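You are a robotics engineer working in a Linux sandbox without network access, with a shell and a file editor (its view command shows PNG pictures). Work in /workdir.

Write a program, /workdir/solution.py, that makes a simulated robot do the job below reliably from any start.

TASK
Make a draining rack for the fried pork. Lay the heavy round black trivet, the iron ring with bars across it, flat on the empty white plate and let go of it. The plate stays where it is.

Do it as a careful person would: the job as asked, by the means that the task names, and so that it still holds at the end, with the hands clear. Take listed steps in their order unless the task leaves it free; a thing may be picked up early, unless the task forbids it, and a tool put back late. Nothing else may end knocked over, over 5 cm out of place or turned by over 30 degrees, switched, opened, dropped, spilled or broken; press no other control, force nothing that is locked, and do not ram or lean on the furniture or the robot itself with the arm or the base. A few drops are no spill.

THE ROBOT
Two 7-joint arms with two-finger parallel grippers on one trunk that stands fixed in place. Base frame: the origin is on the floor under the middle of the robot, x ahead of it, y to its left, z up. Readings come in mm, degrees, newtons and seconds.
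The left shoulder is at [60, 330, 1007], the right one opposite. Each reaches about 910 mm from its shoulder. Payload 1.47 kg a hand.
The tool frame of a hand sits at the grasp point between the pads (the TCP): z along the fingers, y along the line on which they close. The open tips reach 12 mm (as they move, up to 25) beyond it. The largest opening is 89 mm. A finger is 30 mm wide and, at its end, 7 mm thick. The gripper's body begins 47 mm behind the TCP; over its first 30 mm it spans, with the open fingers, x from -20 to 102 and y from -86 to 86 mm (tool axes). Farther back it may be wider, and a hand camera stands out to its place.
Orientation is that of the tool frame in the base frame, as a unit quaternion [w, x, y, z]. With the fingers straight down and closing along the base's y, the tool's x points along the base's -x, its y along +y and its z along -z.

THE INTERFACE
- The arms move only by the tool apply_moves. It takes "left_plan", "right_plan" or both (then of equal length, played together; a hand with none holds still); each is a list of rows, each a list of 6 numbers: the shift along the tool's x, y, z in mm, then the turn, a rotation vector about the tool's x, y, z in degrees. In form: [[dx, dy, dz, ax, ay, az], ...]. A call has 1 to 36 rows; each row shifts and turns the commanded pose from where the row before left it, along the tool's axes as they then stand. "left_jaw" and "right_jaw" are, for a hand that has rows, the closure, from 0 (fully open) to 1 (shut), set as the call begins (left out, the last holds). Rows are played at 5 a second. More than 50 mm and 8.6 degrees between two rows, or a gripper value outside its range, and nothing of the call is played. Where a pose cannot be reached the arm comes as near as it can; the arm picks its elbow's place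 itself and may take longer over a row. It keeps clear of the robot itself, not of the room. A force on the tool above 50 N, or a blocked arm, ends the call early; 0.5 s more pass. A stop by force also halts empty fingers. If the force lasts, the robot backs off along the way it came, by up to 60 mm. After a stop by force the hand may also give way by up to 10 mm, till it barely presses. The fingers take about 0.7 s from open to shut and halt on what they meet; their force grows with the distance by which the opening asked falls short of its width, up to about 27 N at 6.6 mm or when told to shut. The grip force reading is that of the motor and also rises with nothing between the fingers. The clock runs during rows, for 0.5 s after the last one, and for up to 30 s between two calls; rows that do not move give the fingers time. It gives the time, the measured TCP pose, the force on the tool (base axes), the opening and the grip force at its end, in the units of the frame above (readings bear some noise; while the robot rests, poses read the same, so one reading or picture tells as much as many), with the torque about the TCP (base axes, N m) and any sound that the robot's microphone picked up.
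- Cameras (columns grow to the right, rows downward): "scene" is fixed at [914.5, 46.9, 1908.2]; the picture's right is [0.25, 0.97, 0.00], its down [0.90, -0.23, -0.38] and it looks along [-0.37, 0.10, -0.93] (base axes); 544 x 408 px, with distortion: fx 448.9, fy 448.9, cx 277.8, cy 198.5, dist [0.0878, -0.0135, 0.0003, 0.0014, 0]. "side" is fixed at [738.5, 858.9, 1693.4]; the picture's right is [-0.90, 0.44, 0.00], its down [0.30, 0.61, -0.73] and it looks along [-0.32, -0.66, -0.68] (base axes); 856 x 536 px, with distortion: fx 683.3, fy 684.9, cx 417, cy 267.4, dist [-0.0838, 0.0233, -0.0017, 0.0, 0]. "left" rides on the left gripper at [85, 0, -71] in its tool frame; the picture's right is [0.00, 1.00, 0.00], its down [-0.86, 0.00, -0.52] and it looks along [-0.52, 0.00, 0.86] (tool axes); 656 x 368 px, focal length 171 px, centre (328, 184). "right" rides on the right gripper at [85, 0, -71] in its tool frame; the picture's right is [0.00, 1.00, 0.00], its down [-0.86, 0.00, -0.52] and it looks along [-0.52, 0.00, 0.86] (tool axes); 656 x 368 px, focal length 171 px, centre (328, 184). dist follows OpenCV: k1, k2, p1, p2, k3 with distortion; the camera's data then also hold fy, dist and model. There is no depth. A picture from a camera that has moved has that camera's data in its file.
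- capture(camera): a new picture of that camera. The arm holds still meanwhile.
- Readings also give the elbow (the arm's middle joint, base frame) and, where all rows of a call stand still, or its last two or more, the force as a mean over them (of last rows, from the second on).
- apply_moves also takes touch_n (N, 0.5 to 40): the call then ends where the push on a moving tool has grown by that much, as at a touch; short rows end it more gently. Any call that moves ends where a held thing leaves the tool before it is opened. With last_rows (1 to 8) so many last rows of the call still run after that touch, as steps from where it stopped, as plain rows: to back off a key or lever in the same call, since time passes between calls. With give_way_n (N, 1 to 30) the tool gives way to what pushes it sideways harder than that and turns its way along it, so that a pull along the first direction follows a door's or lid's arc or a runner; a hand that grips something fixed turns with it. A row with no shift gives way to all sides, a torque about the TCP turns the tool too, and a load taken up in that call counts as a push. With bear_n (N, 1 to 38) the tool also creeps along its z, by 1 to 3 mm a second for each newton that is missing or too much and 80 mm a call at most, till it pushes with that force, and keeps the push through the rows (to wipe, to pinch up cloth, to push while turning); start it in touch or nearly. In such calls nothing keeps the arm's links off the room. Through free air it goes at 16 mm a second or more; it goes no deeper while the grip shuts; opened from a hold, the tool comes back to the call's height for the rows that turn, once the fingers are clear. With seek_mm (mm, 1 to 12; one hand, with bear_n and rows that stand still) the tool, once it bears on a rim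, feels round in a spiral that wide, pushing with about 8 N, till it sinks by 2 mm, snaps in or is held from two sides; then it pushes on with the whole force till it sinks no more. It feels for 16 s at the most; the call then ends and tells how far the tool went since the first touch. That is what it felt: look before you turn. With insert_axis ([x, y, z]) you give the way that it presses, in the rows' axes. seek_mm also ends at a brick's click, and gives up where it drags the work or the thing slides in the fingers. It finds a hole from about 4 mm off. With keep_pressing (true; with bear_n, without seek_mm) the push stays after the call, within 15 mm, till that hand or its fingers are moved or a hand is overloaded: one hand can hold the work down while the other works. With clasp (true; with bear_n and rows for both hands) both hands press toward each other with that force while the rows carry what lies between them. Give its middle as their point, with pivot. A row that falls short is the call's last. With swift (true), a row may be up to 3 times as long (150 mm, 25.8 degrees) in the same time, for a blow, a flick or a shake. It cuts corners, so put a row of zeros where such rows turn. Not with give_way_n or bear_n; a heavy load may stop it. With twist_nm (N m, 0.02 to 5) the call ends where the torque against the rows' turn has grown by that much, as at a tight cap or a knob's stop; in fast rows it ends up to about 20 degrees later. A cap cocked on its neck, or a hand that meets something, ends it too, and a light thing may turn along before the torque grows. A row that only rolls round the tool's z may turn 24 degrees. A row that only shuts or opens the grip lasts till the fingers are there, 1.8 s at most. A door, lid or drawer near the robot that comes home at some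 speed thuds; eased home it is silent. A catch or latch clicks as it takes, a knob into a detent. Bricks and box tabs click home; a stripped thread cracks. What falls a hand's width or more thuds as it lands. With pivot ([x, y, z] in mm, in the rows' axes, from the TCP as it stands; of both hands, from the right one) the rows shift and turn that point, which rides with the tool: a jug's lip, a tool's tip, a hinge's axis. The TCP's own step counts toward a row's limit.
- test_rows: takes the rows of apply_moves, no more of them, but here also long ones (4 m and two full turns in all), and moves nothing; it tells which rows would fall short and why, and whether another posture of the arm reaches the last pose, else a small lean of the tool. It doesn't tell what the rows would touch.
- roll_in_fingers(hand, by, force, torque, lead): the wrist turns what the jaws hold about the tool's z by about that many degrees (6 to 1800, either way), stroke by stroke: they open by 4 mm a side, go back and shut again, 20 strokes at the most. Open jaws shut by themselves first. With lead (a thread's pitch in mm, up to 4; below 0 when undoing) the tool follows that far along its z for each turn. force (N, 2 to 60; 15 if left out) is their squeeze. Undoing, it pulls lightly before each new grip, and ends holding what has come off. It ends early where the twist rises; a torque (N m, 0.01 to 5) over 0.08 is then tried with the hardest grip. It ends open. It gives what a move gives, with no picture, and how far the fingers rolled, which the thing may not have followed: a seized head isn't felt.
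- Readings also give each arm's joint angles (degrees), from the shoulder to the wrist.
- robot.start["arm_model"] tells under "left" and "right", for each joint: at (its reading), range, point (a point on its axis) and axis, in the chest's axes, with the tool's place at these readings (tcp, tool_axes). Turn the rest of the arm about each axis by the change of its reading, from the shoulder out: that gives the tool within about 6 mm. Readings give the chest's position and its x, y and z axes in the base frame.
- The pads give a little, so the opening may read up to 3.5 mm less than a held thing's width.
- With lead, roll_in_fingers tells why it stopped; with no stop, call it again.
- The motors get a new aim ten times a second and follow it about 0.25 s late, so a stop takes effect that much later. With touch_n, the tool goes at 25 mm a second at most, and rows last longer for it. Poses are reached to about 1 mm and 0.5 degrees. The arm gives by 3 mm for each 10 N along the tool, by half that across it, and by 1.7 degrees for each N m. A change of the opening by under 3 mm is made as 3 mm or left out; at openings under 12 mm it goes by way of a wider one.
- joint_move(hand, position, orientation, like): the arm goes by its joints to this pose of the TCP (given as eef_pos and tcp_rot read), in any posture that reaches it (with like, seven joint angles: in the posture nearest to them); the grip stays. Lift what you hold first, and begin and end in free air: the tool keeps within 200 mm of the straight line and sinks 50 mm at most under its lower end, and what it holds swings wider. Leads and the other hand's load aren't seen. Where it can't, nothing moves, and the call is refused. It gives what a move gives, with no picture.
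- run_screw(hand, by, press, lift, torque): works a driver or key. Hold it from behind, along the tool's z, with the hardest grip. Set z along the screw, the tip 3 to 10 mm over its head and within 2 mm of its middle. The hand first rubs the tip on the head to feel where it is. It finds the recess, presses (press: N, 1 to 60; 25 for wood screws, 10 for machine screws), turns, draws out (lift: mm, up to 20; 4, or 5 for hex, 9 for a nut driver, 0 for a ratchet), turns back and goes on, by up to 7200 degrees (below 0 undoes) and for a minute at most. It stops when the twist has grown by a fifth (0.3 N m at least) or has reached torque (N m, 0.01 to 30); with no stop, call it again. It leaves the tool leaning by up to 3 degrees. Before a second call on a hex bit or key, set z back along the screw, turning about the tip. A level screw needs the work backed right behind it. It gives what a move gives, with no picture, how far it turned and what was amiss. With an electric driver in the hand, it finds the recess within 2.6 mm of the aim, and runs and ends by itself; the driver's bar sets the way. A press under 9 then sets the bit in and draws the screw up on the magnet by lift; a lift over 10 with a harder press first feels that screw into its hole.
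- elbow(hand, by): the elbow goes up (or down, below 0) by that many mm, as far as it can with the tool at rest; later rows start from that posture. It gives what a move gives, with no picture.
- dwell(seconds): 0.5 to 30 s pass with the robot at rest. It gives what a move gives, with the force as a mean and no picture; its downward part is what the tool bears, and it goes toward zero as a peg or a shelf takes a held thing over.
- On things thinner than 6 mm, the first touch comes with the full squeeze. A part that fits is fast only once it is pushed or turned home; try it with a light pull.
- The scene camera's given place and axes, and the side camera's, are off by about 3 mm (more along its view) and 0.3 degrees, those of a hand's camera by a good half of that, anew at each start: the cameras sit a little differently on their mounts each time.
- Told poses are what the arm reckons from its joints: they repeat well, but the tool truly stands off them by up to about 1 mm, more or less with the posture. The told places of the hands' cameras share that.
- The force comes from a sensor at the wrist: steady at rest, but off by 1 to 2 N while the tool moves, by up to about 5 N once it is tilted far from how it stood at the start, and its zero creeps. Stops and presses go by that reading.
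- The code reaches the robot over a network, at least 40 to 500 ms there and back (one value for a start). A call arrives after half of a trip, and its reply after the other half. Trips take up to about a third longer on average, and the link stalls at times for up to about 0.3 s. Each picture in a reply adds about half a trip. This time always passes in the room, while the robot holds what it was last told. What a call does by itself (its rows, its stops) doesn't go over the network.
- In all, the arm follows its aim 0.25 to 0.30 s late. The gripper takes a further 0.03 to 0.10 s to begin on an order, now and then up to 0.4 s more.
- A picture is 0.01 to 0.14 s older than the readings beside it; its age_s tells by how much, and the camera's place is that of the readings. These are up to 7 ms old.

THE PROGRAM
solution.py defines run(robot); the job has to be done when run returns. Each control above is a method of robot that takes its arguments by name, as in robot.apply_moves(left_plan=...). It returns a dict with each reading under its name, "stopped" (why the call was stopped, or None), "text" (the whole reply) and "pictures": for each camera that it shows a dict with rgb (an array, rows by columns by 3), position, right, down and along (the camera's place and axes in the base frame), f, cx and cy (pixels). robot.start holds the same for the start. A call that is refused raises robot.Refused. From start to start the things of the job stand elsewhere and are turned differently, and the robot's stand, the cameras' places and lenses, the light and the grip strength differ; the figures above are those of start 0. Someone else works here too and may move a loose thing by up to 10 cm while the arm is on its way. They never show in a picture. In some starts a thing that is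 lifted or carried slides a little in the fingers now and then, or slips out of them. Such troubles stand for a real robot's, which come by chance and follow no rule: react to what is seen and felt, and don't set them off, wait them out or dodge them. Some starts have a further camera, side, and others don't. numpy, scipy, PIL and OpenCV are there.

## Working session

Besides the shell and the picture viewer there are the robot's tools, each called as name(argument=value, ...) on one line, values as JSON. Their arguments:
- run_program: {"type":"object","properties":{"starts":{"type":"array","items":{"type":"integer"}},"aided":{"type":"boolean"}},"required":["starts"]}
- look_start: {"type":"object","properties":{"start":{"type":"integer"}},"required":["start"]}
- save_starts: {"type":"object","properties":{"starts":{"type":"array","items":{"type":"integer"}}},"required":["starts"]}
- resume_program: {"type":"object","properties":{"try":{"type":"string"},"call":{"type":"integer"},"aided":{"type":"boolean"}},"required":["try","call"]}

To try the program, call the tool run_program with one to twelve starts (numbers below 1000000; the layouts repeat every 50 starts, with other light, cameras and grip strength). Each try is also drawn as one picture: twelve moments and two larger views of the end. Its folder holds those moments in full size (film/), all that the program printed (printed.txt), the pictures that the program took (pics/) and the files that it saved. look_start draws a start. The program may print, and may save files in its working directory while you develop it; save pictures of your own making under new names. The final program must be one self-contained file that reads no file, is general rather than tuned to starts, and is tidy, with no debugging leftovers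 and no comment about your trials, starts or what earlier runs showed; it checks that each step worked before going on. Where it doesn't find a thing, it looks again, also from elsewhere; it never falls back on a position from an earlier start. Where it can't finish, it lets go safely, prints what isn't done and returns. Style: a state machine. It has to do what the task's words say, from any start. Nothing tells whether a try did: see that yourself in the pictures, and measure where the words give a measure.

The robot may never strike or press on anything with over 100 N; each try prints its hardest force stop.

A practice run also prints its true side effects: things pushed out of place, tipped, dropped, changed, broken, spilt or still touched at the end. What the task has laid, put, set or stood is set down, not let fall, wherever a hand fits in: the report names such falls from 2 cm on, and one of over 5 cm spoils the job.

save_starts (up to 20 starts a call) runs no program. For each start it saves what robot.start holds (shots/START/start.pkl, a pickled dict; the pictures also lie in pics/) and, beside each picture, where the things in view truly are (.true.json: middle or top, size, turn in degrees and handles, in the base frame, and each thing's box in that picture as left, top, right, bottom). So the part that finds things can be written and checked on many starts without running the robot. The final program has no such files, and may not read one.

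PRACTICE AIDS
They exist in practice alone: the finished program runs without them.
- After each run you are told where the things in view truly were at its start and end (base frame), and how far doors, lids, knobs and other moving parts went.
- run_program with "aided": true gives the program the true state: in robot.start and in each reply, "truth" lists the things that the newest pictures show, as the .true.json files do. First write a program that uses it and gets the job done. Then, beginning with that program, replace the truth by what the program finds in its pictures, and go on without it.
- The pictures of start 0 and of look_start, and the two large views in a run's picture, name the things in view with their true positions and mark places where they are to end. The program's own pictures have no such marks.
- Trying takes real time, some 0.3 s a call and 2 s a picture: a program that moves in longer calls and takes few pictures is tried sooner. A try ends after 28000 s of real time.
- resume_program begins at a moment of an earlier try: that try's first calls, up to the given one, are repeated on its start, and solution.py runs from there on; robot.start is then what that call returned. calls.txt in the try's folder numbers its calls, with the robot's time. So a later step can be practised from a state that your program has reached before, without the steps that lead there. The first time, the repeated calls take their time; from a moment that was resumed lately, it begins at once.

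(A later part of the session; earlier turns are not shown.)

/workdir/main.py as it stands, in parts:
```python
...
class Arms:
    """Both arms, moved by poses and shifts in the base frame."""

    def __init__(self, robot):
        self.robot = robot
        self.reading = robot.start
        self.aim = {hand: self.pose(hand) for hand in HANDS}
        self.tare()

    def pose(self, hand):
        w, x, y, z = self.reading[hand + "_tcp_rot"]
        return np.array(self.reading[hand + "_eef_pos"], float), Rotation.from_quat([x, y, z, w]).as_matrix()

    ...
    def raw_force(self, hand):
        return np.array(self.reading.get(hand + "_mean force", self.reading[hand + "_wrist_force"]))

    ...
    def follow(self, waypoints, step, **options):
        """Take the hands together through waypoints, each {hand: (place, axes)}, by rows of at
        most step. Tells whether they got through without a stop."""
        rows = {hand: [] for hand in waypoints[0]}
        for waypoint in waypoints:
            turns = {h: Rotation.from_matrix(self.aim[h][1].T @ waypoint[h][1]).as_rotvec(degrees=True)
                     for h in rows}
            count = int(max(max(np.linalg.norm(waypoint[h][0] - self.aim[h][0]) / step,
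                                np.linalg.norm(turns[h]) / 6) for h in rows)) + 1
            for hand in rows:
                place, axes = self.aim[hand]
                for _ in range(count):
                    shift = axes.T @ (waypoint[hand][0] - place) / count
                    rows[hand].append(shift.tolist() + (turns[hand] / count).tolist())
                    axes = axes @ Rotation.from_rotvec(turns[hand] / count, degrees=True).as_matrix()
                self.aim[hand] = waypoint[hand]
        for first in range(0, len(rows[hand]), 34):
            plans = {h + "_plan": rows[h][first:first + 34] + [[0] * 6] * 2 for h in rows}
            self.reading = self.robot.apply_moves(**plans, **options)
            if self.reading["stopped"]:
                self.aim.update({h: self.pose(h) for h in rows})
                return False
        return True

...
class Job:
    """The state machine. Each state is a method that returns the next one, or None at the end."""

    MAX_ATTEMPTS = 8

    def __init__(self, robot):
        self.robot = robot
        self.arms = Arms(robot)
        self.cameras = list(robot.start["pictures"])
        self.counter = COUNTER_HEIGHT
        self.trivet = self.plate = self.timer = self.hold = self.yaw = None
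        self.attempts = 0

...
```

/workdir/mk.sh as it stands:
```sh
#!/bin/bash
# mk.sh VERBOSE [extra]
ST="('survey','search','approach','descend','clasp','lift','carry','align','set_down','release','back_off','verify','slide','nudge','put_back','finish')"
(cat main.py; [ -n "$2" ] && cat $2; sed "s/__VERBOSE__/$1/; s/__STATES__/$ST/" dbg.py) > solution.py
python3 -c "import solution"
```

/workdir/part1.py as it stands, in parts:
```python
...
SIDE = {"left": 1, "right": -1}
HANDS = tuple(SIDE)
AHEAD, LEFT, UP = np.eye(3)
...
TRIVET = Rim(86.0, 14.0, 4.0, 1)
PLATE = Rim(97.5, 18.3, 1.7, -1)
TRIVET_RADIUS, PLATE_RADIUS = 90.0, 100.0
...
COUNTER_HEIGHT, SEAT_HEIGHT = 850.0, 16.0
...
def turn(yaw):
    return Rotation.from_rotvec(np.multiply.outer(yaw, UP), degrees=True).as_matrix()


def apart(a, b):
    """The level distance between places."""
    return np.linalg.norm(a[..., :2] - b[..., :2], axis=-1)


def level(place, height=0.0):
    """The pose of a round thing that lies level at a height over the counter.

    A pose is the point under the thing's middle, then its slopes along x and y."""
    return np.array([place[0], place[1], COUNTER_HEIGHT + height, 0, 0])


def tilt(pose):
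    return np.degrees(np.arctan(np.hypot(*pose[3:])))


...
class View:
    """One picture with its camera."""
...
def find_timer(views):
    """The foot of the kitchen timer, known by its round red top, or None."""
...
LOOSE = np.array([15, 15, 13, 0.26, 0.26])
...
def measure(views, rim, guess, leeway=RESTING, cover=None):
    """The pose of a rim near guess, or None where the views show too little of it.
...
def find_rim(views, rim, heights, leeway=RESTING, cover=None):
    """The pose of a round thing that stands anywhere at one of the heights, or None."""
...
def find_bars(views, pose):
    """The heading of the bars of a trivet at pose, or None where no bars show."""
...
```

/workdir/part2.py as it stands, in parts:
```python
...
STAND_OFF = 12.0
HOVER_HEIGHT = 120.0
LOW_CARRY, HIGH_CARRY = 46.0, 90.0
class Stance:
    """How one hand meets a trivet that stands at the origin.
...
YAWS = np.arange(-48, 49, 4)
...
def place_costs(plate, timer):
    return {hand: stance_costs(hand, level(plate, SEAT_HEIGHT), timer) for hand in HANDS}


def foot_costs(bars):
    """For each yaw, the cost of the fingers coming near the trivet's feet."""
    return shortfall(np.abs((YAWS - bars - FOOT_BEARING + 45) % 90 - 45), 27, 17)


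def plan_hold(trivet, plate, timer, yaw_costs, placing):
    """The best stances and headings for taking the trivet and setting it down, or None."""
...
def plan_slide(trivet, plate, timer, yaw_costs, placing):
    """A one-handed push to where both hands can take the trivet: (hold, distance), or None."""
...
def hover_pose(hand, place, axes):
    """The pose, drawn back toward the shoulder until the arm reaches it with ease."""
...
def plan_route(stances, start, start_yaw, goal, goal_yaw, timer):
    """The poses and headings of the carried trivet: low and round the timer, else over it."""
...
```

```bash
cd /workdir && cat > part3.py <<'E'


# ---------------------------------------------------------------- moving

class Arms:
    """Both arms, moved by poses and shifts in the base frame."""

    POSTURE = [0, 30, 0, 70, 0, 90, 0]

    def __init__(self, robot):
        self.robot = robot
        self.reading = robot.start
        self.aim = {hand: self.pose(hand) for hand in HANDS}
        self.tare()

    def pose(self, hand):
        turned = Rotation.from_quat(np.roll(self.reading[hand + "_tcp_rot"], -1))
        return np.array(self.reading[hand + "_eef_pos"], float), turned.as_matrix()

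    def raw_force(self, hand):
        return np.array(self.reading.get(hand + "_mean force", self.reading[hand + "_wrist_force"]))

    def tare(self):
        self.zero = {hand: self.raw_force(hand) @ self.pose(hand)[1] for hand in HANDS}

    def force(self, hand):
        return self.raw_force(hand) - self.pose(hand)[1] @ self.zero[hand]

    def swing(self, goals):
        """Take the hands by their joints through free air to their goals, each (place, axes).
        A hand that the other blocks goes after it. Tells whether all arrived."""
        waiting = dict(goals)
        for hand in list(goals) * 2:
            if hand not in waiting:
                continue
            place, axes = goals[hand]
            try:
                self.reading = self.robot.joint_move(
                    hand=hand, position=place.tolist(), like=self.POSTURE,
                    orientation=np.roll(Rotation.from_matrix(axes).as_quat(), 1).tolist())
            except self.robot.Refused:
                continue
            self.aim[hand] = self.pose(hand)
            if not self.reading["stopped"] and np.linalg.norm(self.aim[hand][0] - place) < 5:
                self.aim[hand] = waiting.pop(hand)
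        return not waiting

    def follow(self, waypoints, step, **options):
        """Take the hands together through waypoints, each {hand: (place, axes)}, by rows of at
        most step. Tells whether they got through without a stop."""
        rows = {hand: [] for hand in waypoints[0]}
        for waypoint in waypoints:
            turns = {h: Rotation.from_matrix(self.aim[h][1].T @ waypoint[h][1]).as_rotvec(degrees=True)
                     for h in rows}
            count = int(max(max(np.linalg.norm(waypoint[h][0] - self.aim[h][0]) / step,
                                np.linalg.norm(turns[h]) / 6) for h in rows)) + 1
            for hand in rows:
                place, axes = self.aim[hand]
                for _ in range(count):
                    shift = axes.T @ (waypoint[hand][0] - place) / count
                    rows[hand].append(shift.tolist() + (turns[hand] / count).tolist())
                    axes = axes @ Rotation.from_rotvec(turns[hand] / count, degrees=True).as_matrix()
                self.aim[hand] = waypoint[hand]
        for first in range(0, len(rows[hand]), 34):
            plans = {h + "_plan": rows[h][first:first + 34] + [[0] * 6] * 2 for h in rows}
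            self.reading = self.robot.apply_moves(**plans, **options)
            if self.reading["stopped"]:
                self.aim.update({h: self.pose(h) for h in rows})
                return False
        return True

    def shift(self, shifts, step, **options):
        goals = {hand: (self.aim[hand][0] + shift, self.aim[hand][1]) for hand, shift in shifts.items()}
        return self.follow([goals], step, **options)

    def set_gaps(self, gaps):
        jaws = {h + "_jaw": float(np.clip(1 - (gap + 0.5) / 88.8, 0, 1)) for h, gap in gaps.items()}
        self.shift({hand: np.zeros(3) for hand in gaps}, 1, **jaws)


# ---------------------------------------------------------------- the job

LOOKOUTS = [(480, 430, 1150), (560, 200, 1200), (400, 300, 1300)]


def lookout(hand, index):
    """A pose high over the counter from which the hand's camera looks down on it."""
    return np.array(LOOKOUTS[index], float) * [1, SIDE[hand], 1], Stance(hand, 25, 35).axes


class Job:
    """The state machine. Each state is a method that returns the next one, or None at the end."""

    MAX_ATTEMPTS = 10

    def __init__(self, robot):
        self.robot = robot
        self.arms = Arms(robot)
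        self.cameras = list(robot.start["pictures"])
        self.trivet = self.bars = self.plate = self.timer = None
        self.hold = self.push = self.yaw = self.goal = None
        self.tried = []
        self.searches = 0

    def run(self):
        state = self.survey
        while state is not None:
            state = state()

    # Looking.

    def look(self, cameras=None):
        return [View(name, self.robot.capture(camera=name)["pictures"][name])
                for name in cameras or self.cameras]

    def is_on_counter(self):
        return apart(self.trivet, self.plate) > TRIVET_RADIUS + PLATE_RADIUS - 8

    def is_seated(self):
        return (apart(self.trivet, self.plate) < 14 and tilt(self.trivet) < 8
                and abs(self.trivet[2] - COUNTER_HEIGHT - SEAT_HEIGHT) < 10)

    def sight_trivet(self, views, tolerance):
        """Measure the lying trivet anew. Tells whether it is within tolerance of its place."""
        if self.is_on_counter():
            seen = measure(views, TRIVET, level(self.trivet))
        else:
            seen = measure(views, TRIVET, self.trivet, LOOSE)
        if seen is None or apart(seen, self.trivet) > tolerance:
            return False
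        self.trivet = level(seen) if self.is_on_counter() else seen
        return True

    def sight_others(self, views):
        """Note where the plate and the timer stand. Tells whether the plate shows."""
        timer = find_timer(views)
        if timer is not None:
            self.timer = timer
        plate = find_rim(views, PLATE, [0], cover=self.trivet)
        if plate is None and self.plate is not None:
            plate = measure(views, PLATE, self.plate, cover=self.trivet)
        if plate is not None:
            self.plate = level(plate)
        return plate is not None

    # Feeling and moving.

    def inward(self, hand):
        return turn(self.yaw) @ self.hold.stances[hand].inward

    def height(self, hand):
        """How high over the counter the hand is set to hold the trivet."""
        return self.arms.aim[hand][0][2] - self.hold.stances[hand].tcp[2] - COUNTER_HEIGHT

    def squeeze(self):
        return np.mean([-self.arms.force(hand) @ self.inward(hand) for hand in HANDS])

    def load(self, hand):
        return -self.arms.force(hand)[2]

    def is_held(self):
        return sum(map(self.load, HANDS)) > 3.6 and self.squeeze() > 2

    def poses(self, height, out=0.0):
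        """The hands' poses at a height above the trivet, drawn out from its ring by out."""
        poses = {hand: stance.pose(self.trivet, self.yaw, out) for hand, stance in self.hold.stances.items()}
        return {hand: (place + UP * height, axes) for hand, (place, axes) in poses.items()}

    def close_in(self, distance, step=2, **options):
        shifts = {hand: distance * self.inward(hand) for hand in self.hold.stances}
        return self.arms.shift(shifts, step, **options)

    def firm_up(self, travel):
        """Bring the squeeze near its aim, closing in by travel at most. Tells whether it is firm."""
        aim = min(stance.squeeze for stance in self.hold.stances.values())
        for _ in range(12):
            missing = aim - self.squeeze()
            if abs(missing) < 0.2 * aim or travel <= 0:
                break
            distance = np.clip(missing, -3, min(3, travel))
            self.close_in(distance)
            travel -= distance
        return self.squeeze() > aim / 2

    def keep_hold(self):
        return self.is_held() and self.firm_up(3)

    def move_trivet(self, goal, yaw):
        """Carry the trivet to over goal. Tells whether it was felt in the hands all the way."""
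        route = plan_route(self.hold.stances, self.trivet, self.yaw, goal, yaw, self.timer)
        for first in range(0, len(route), 9):
            part = route[first:first + 9]
            waypoints = [{hand: (pose[:3] + turn(heading - self.yaw) @ (place - self.trivet[:3]),
                                 turn(heading - self.yaw) @ axes)
                          for hand, (place, axes) in self.arms.aim.items()} for pose, heading in part]
            self.trivet, self.yaw = part[-1]
            if not (self.arms.follow(waypoints, 15) and self.keep_hold()):
                return False
        return True

    def give_up(self, reason):
        print("Not done: the trivet does not lie flat on the plate, because " + reason)

    # States.

    def survey(self):
        """Find the things. The job is done when the trivet is seen flat in the plate's middle."""
        views = self.look()
        self.trivet = find_rim(views, TRIVET, [0, SEAT_HEIGHT], LOOSE)
        self.bars = None if self.trivet is None else find_bars(views, self.trivet)
        if self.bars is None or not self.sight_others(views) or not self.sight_trivet(views, 12):
            return self.search
        self.searches = 0
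        return None if self.is_seated() else self.choose

    def search(self):
        """Take the hands, and so their cameras, to other places for a new look."""
        if self.searches == len(LOOKOUTS):
            return self.give_up("it or the plate was not found.")
        self.arms.swing({hand: lookout(hand, self.searches) for hand in HANDS})
        self.searches += 1
        return self.survey

    def choose(self):
        """Plan the hold, or a push that first brings the trivet to a better place."""
        if len(self.tried) == self.MAX_ATTEMPTS:
            return self.give_up("every attempt failed.")
        yaw_costs = foot_costs(self.bars) + sum(10 * np.exp(-((YAWS - yaw) / 10) ** 2)
                                                for pose, yaw in self.tried if apart(pose, self.trivet) < 20)
        scene = self.trivet, self.plate, self.timer, yaw_costs, place_costs(self.plate, self.timer)
        self.hold, self.push = plan_hold(*scene), 0
        bar = np.inf if self.hold is None else self.hold.cost - 5
        slide = plan_slide(*scene) if bar > 10 else None
        if slide is not None and slide[0].cost < bar:
            self.hold, self.push = slide
        if self.hold is None:
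            return self.give_up("the hands cannot take it there.")
        self.yaw, self.goal = self.hold.pick_yaw, self.plate
        self.tried.append((self.trivet, self.yaw))
        return self.approach

    def approach(self):
        """Bring the hands over the ring, and see that everything is still where it was."""
        goals = {hand: lookout(hand, 0) for hand in HANDS}
        for hand, pose in self.poses(HOVER_HEIGHT, STAND_OFF).items():
            goals[hand] = hover_pose(hand, *pose)
        if not self.arms.swing(goals):
            return self.search
        self.arms.set_gaps({hand: stance.gap for hand, stance in self.hold.stances.items()})
        views, timer = self.look(), self.timer
        self.sight_others(views)
        if (not self.sight_trivet(views, 12) or apart(self.plate, self.goal) > 15
                or timer is not None and apart(self.timer, timer) > 15):
            return self.survey
        return self.descend

    def descend(self):
        """Lower the fingers beside the ring until they are just over what it stands on."""
        if not self.arms.follow([self.poses(height, STAND_OFF) for height in (36, 10)], 5, touch_n=3):
            return self.back_off
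        for hand, (expected, _) in self.poses(0).items():
            self.arms.shift({hand: -18 * UP}, 2.5, touch_n=2)
            excess = self.arms.aim[hand][0][2] + 3 - expected[2]
            self.arms.shift({hand: max(3, -excess) * UP}, 3)
            if excess > 7:
                return self.back_off
        before = self.trivet
        if not self.sight_trivet(self.look(HANDS), 7):
            return self.back_off
        self.arms.shift({hand: (self.trivet - before)[:3] * [1, 1, 0] for hand in self.hold.stances}, 3)
        return self.slide if self.push else self.clasp

    def slide(self):
        self.close_in(STAND_OFF + self.push, 4, touch_n=10)
        self.close_in(-STAND_OFF)
        return self.back_off

    def clasp(self):
        self.arms.tare()
        return self.lift if self.close_in(STAND_OFF + 1) and self.firm_up(18) else self.release

    def lift(self):
        carried = level(self.trivet, LOW_CARRY)
        rises = {hand: stance.pose(carried, self.yaw)[0] - stance.pose(self.trivet, self.yaw)[0]
                 for hand, stance in self.hold.stances.items()}
        self.trivet = carried
        for share in (0.3, 0.7):
            if not (self.arms.shift({hand: share * rises[hand] for hand in HANDS}, 4) and self.keep_hold()):
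                return self.set_down
        return self.carry

    def carry(self):
        """Look how the trivet lies in the hands and take it to over the plate's middle."""
        views = self.look()
        held = measure(views, TRIVET, self.trivet, LOOSE)
        if held is None or tilt(held) > 14:
            return self.put_back
        self.trivet = level(held, LOW_CARRY)
        self.sight_others(views)
        if apart(self.plate, self.goal) > 15:
            return self.put_back
        far = apart(self.trivet, self.plate) > 20
        return self.carry if self.move_trivet(self.plate, self.hold.place_yaw) and far else self.set_down

    def put_back(self):
        if self.is_held():
            self.move_trivet(*self.tried[-1])
        return self.set_down

    def set_down(self):
        """Lower each hand until it bears no more weight."""
        if self.is_held():
            self.arms.shift({h: min(SEAT_HEIGHT + 9 - self.height(h), 0) * UP for h in HANDS}, 3)
        while loaded := [hand for hand in HANDS if self.load(hand) > 0.3 and self.height(hand) > -5]:
            self.arms.shift({hand: -1.5 * UP for hand in loaded}, 2)
        return self.release

    def release(self):
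        self.close_in(-max(self.squeeze() - 2, 0))
        self.arms.shift({hand: 18 * (0.58 * UP - self.inward(hand)) for hand in HANDS}, 2)
        return self.back_off

    def back_off(self):
        """Take the hands up into free air."""
        rises = {hand: max(HOVER_HEIGHT - self.height(hand), 0) for hand in self.hold.stances}
        self.arms.follow([{hand: hover_pose(hand, self.arms.aim[hand][0] + UP * rise, self.arms.aim[hand][1])
                           for hand, rise in rises.items()}], 20)
        return self.survey


def run(robot):
    Job(robot).run()
E
cat part1.py part2.py part3.py > main.py; rm p12.py p1t.py part1.py part2.py part3.py
cat > dbg.py <<'E'


# ======== practice wrapper
import pickle, sys
VERBOSE = __VERBOSE__
class _Spy:
    def __init__(s, robot):
        s.r = robot; s.start = robot.start; s.Refused = robot.Refused; s.log = [('start', 'start', robot.start)]; s.state = ''; s.job = None; s.n = 0; s.last = ''
    def truth(s, r):
        return ' '.join('%s%s t%s y%s' % (t['name'][:1], [int(x) for x in t['centre']], t.get('tilt'), t.get('yaw')) for t in r.get('truth', []) if t['name'] in ('trivet', 'side plate'))
    def __getattr__(s, name):
        f = getattr(s.r, name)
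        def g(**k):
            s.n += 1
            try: r = f(**k)
            except s.r.Refused as e:
                print('   #%d REFUSED' % s.n, name, str(e)[:200]); raise
            s.log.append((s.state, name, r))
            if name == 'capture':
                if k['camera'] == 'right': s.last = s.truth(r)
            elif name != 'test_rows' and (VERBOSE > 1 or (r['stopped'] and 'as much as was asked' not in r['stopped']) or 'short' in r['text']):
                o = ''
                for h in HANDS:
                    F = np.array(r[h + '_wrist_force']) - s.job.arms.pose(h)[1] @ s.job.arms.zero[h]
                    d = np.array(r[h + '_eef_pos']) - s.job.arms.aim[h][0]
                    o += ' | z%.1f d%s F%s g%.1f/%.0f' % (r[h + '_eef_pos'][2], d.round(1), F.round(1), r[h + '_finger_gap'], r[h + '_gripper_force'])
                print('   #%d' % s.n, name[:5], o, (r['stopped'] or '')[:60], 'SHORT ' + r['text'][r['text'].find('short') - 40:][:90].replace('\n', ' ') if 'short' in r['text'] else '')
                if VERBOSE > 2 and s.state in ('clasp', 'lift', 'carry', 'set_down', 'release'): print('      TRUE', s.truth(s.r.capture(camera='right')))
            return r
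        return g
def _p(p): return '-' if p is None else '(%.0f %.0f %.0f t%.0f)' % (*p[:3], tilt(p))
def run(robot):
    np.set_printoptions(suppress=True, precision=1)
    spy = _Spy(robot); job = spy.job = Job(spy); line = []
    def wrap(name):
        f = getattr(job, name)
        def g():
            spy.state = name; n0 = spy.n; spy.last = ''
            nxt = f()
            o = ''
            if name == 'survey': o = '%s %s b%s' % (_p(job.trivet), _p(job.plate), job.bars)
            if name == 'choose' and job.hold: o = '%s %s>%s c%.0f push%s' % ([(x.lean, x.rake) for x in job.hold.stances.values()], job.hold.pick_yaw, job.hold.place_yaw, job.hold.cost, job.push)
            if name == 'descend': o = ' '.join('%.1f' % job.height(h) for h in job.hold.stances)
            if name in ('clasp', 'lift', 'carry'): o = 'sq%.1f L%.1f/%.1f' % (job.squeeze(), job.load('left'), job.load('right'))
            if name == 'set_down': o = ' '.join('%.1f' % job.height(h) for h in HANDS)
            if VERBOSE: print('%s #%d t%.0f' % (name, n0, job.arms.reading['time']), o, 'TRUE ' + spy.last if spy.last else '')
            elif name in ('approach', 'descend', 'clasp', 'lift', 'set_down', 'release', 'back_off'): line.append(name[:2])
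            else: line.append('%s %s%s' % (name, o, ' TRUE' + spy.last.split(' s[')[0] if spy.last and name == 'carry' else ''))
            return nxt
        setattr(job, name, g)
    for name in __STATES__:
        if hasattr(job, name): wrap(name)
    try: job.run()
    finally:
        if line: print('; '.join(line), 't%.0f' % job.arms.reading['time'])
        pickle.dump(spy.log, open('log.pkl', 'wb'))
E
sed -i "s/^ST=.*/ST=\"('survey','search','choose','approach','descend','clasp','lift','carry','set_down','release','back_off','slide','put_back')\"/" mk.sh; ./mk.sh 1; df -h . | tail -1
```

```text
/dev/vda        252G  2.2G   80G   3% /
```

run_program(starts=[27,30,10], aided=true)

```text
start 27: the program ran to its end; ended at 72 s after 52 calls; force stops 0; side effects: none; picture: runs/014_start27/film.png
truly, at the start (base frame, mm): trivet middle [704.0, 172.0, 859.0], turned 154.0 degrees; side plate middle [771.0, -320.0, 860.0], turned 122.0 degrees
truly, at the end (base frame, mm): trivet middle [771.0, -319.0, 875.0], turned 154.0 degrees; side plate middle [771.0, -320.0, 860.0], turned 122.0 degrees; induction plate heat dial middle [954.0, -320.0, 887.0], turned to 210.0 degrees (shut 210.0, open 0.0); pork belly slice middle [962.0, -529.0, 854.0]; pork belly slice middle [989.0, -543.0, 859.0]; small steel tray middle [995.0, -535.0, 861.0], turned -90.0 degrees; pork belly slice middle [995.0, -542.0, 854.0]; pork belly slice middle [1028.0, -532.0, 854.0]; wooden spatula middle [1105.0, -525.0, 856.0], turned -88.0 degrees; frying pan middle [1150.0, -322.0, 954.0], turned -90.0 degrees; induction plate middle [1130.0, -240.0, 882.0], turned -90.0 degrees
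truly, parts that move: dial turns from 0 (shut) to 355 (open) degrees: 0 at the start, 0 to 0 on the way, 0 at the end; induction plate heat dial turns from 210 (shut) to 0 (open) degrees: 210 at the start, 210 to 210 on the way, 210 at the end
survey #0 t0 (705 170 850 t0) (770 -321 850 t0) b154.0 TRUE t[704, 172, 859] t0 y154.0 s[771, -320, 860] t0 y122.0
choose #4 t0 [(50, 15), (25, 30)] 28>28 c17 push0 
approach #4 t13  TRUE t[704, 172, 859] t0 y154.0 s[771, -320, 860] t0 y122.0
descend #11 t28 1.2 1.6 TRUE t[704, 172, 859] t0 y154.0 s[771, -320, 860] t0 y122.0
clasp #19 t32 sq4.0 L1.6/0.9 
lift #21 t36 sq4.0 L2.6/3.2 
carry #23 t52 sq4.8 L2.8/3.0 TRUE t[703, 173, 903] t1 y154.0 s[771, -320, 860] t0 y122.0
carry #33 t54 sq4.0 L2.8/3.1 TRUE t[769, -317, 902] t0 y154.0 s[771, -320, 860] t0 y122.0
set_down #38 t64 20.5 16.0 
release #45 t69  
back_off #47 t72  
survey #48 t72 (770 -318 866 t0) (770 -318 850 t0) b155.0 TRUE t[771, -319, 875] t0 y154.0 s[771, -320, 860] t0 y122.0

start 30: the program ran to its end; ended at 74 s after 52 calls; force stops 0; side effects: none; picture: runs/014_start30/film.png
truly, at the start (base frame, mm): trivet middle [696.0, 388.0, 859.0], turned 102.0 degrees; side plate middle [720.0, 30.0, 860.0], turned 164.0 degrees
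truly, at the end (base frame, mm): trivet middle [719.0, 29.0, 875.0], turned 102.0 degrees; side plate middle [720.0, 30.0, 860.0], turned 164.0 degrees; dial middle [850.0, 300.0, 898.0], turned to 0.0 degrees (shut 0.0, open 355.0); kitchen timer middle [850.0, 300.0, 867.0], turned -90.0 degrees; induction plate heat dial middle [954.0, -270.0, 887.0], turned to 210.0 degrees (shut 210.0, open 0.0); knotweed stub middle [1060.0, 327.0, 872.0], turned 98.0 degrees; thin knotweed offcut middle [1043.0, 369.0, 873.0], turned 81.0 degrees; butt end of the stout knotweed shoot middle [1119.0, 225.0, 878.0], turned 96.0 degrees; knotweed piece middle [1057.0, 364.0, 876.0], turned 74.0 degrees; butt end of the slender knotweed shoot middle [1139.0, 227.0, 878.0], turned 95.0 degrees; knotweed piece middle [1083.0, 355.0, 876.0], turned 62.0 degrees
truly, parts that move: dial turns from 0 (shut) to 355 (open) degrees: 0 at the start, 0 to 0 on the way, 0 at the end; induction plate heat dial turns from 210 (shut) to 0 (open) degrees: 210 at the start, 210 to 210 on the way, 210 at the end
survey #0 t0 (694 389 850 t0) (718 31 850 t0) b101.0 TRUE t[696, 388, 859] t0 y102.0 s[720, 30, 860] t0 y164.0
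choose #4 t0 [(25, 15), (50, 10)] -24>-24 c8 push0 
approach #4 t12  TRUE t[696, 388, 859] t0 y102.0 s[720, 30, 860] t0 y164.0
descend #11 t28 1.9 1.1 TRUE t[696, 388, 859] t0 y102.0 s[720, 30, 860] t0 y164.0
clasp #19 t33 sq4.0 L0.9/1.9 
lift #21 t38 sq3.9 L2.4/2.8 
carry #23 t52 sq4.8 L2.6/2.7 TRUE t[694, 385, 904] t0 y102.0 s[720, 30, 860] t0 y164.0
carry #33 t55 sq4.8 L2.6/2.6 TRUE t[720, 28, 904] t2 y103.0 s[720, 30, 860] t0 y164.0
set_down #38 t66 16.0 17.5 
release #45 t71  
back_off #47 t73  
survey #48 t73 (718 27 862 t3) (719 27 850 t0) b103.0 TRUE t[719, 29, 875] t1 y102.0 s[720, 30, 860] t0 y164.0

start 10: the program ran to its end; ended at 68 s after 54 calls; force stops 0; side effects: none; picture: runs/014_start10/film.png
truly, at the start (base frame, mm): trivet middle [755.0, 109.0, 859.0], turned 87.0 degrees; side plate middle [717.0, -266.0, 860.0], turned -169.0 degrees; dial middle [800.0, 250.0, 898.0], turned to 0.0 degrees (shut 0.0, open 355.0); kitchen timer middle [800.0, 250.0, 867.0], turned -90.0 degrees
truly, at the end (base frame, mm): trivet middle [717.0, -264.0, 875.0], turned 87.0 degrees; side plate middle [716.0, -266.0, 860.0], turned -168.0 degrees; induction plate heat dial middle [904.0, -320.0, 887.0], turned to 210.0 degrees (shut 210.0, open 0.0); pork belly slice middle [912.0, -529.0, 854.0]; small steel tray middle [945.0, -535.0, 861.0], turned -90.0 degrees; pork belly slice middle [939.0, -543.0, 859.0]; pork belly slice middle [945.0, -542.0, 854.0]; pork belly slice middle [978.0, -531.0, 854.0]; frying pan middle [1100.0, -322.0, 954.0], turned -90.0 degrees; induction plate middle [1080.0, -240.0, 882.0], turned -90.0 degrees; wooden spatula middle [1055.0, -525.0, 856.0], turned -88.0 degrees
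truly, parts that move: dial turns from 0 (shut) to 355 (open) degrees: 0 at the start, 0 to 0 on the way, 0 at the end; induction plate heat dial turns from 210 (shut) to 0 (open) degrees: 210 at the start, 210 to 210 on the way, 210 at the end
survey #0 t0 (756 112 850 t0) (717 -262 850 t0) b86.0 TRUE t[755, 109, 859] t0 y87.0 s[717, -266, 860] t0 y-169.0
choose #4 t0 [(35, 5), (25, 40)] 40>40 c21 push0 
approach #4 t10  TRUE t[755, 109, 859] t0 y87.0 s[717, -266, 860] t0 y-169.0
descend #11 t24 1.7 1.2 TRUE t[755, 109, 859] t0 y87.0 s[717, -266, 860] t0 y-169.0
clasp #19 t30 sq7.1 L1.9/1.1 
lift #22 t34 sq7.6 L2.4/2.9 
carry #24 t45 sq9.4 L2.7/2.3 TRUE t[757, 108, 903] t1 y85.0 s[717, -266, 860] t0 y-169.0
carry #32 t47 sq9.4 L2.7/2.4 TRUE t[714, -267, 904] t1 y85.0 s[717, -266, 860] t0 y-169.0
set_down #37 t60 17.5 11.5 
release #47 t65  
back_off #49 t67  
survey #50 t67 (718 -266 864 t1) (717 -266 850 t0) b87.0 TRUE t[717, -264, 875] t1 y87.0 s[716, -266, 860] t0 y-168.0
```

View /workdir/runs/014_start10/film.png

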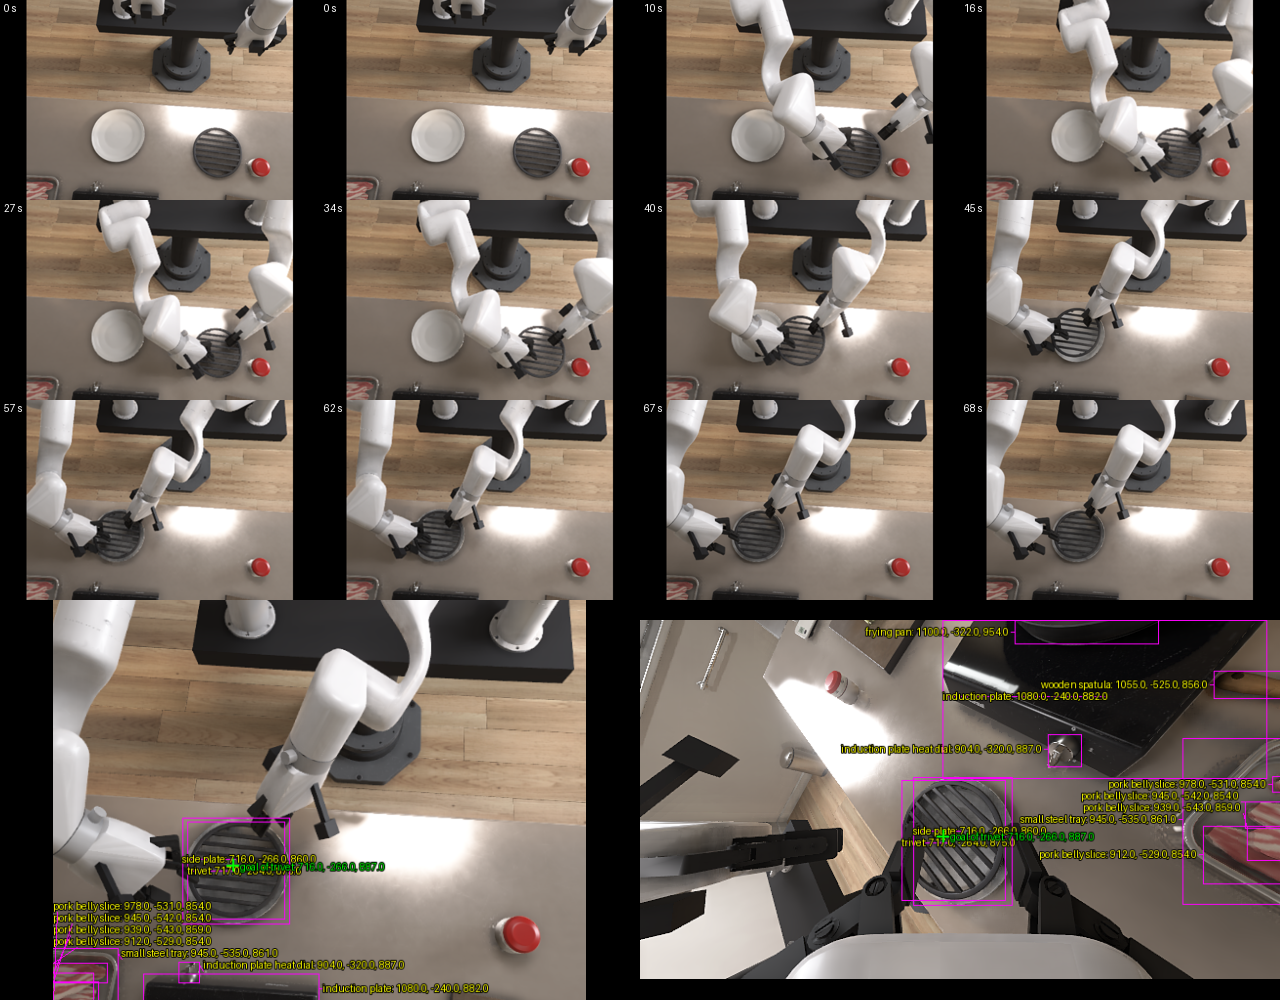

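```bash
cd /workdir && ./mk.sh 0
```

```text
(no output)
```

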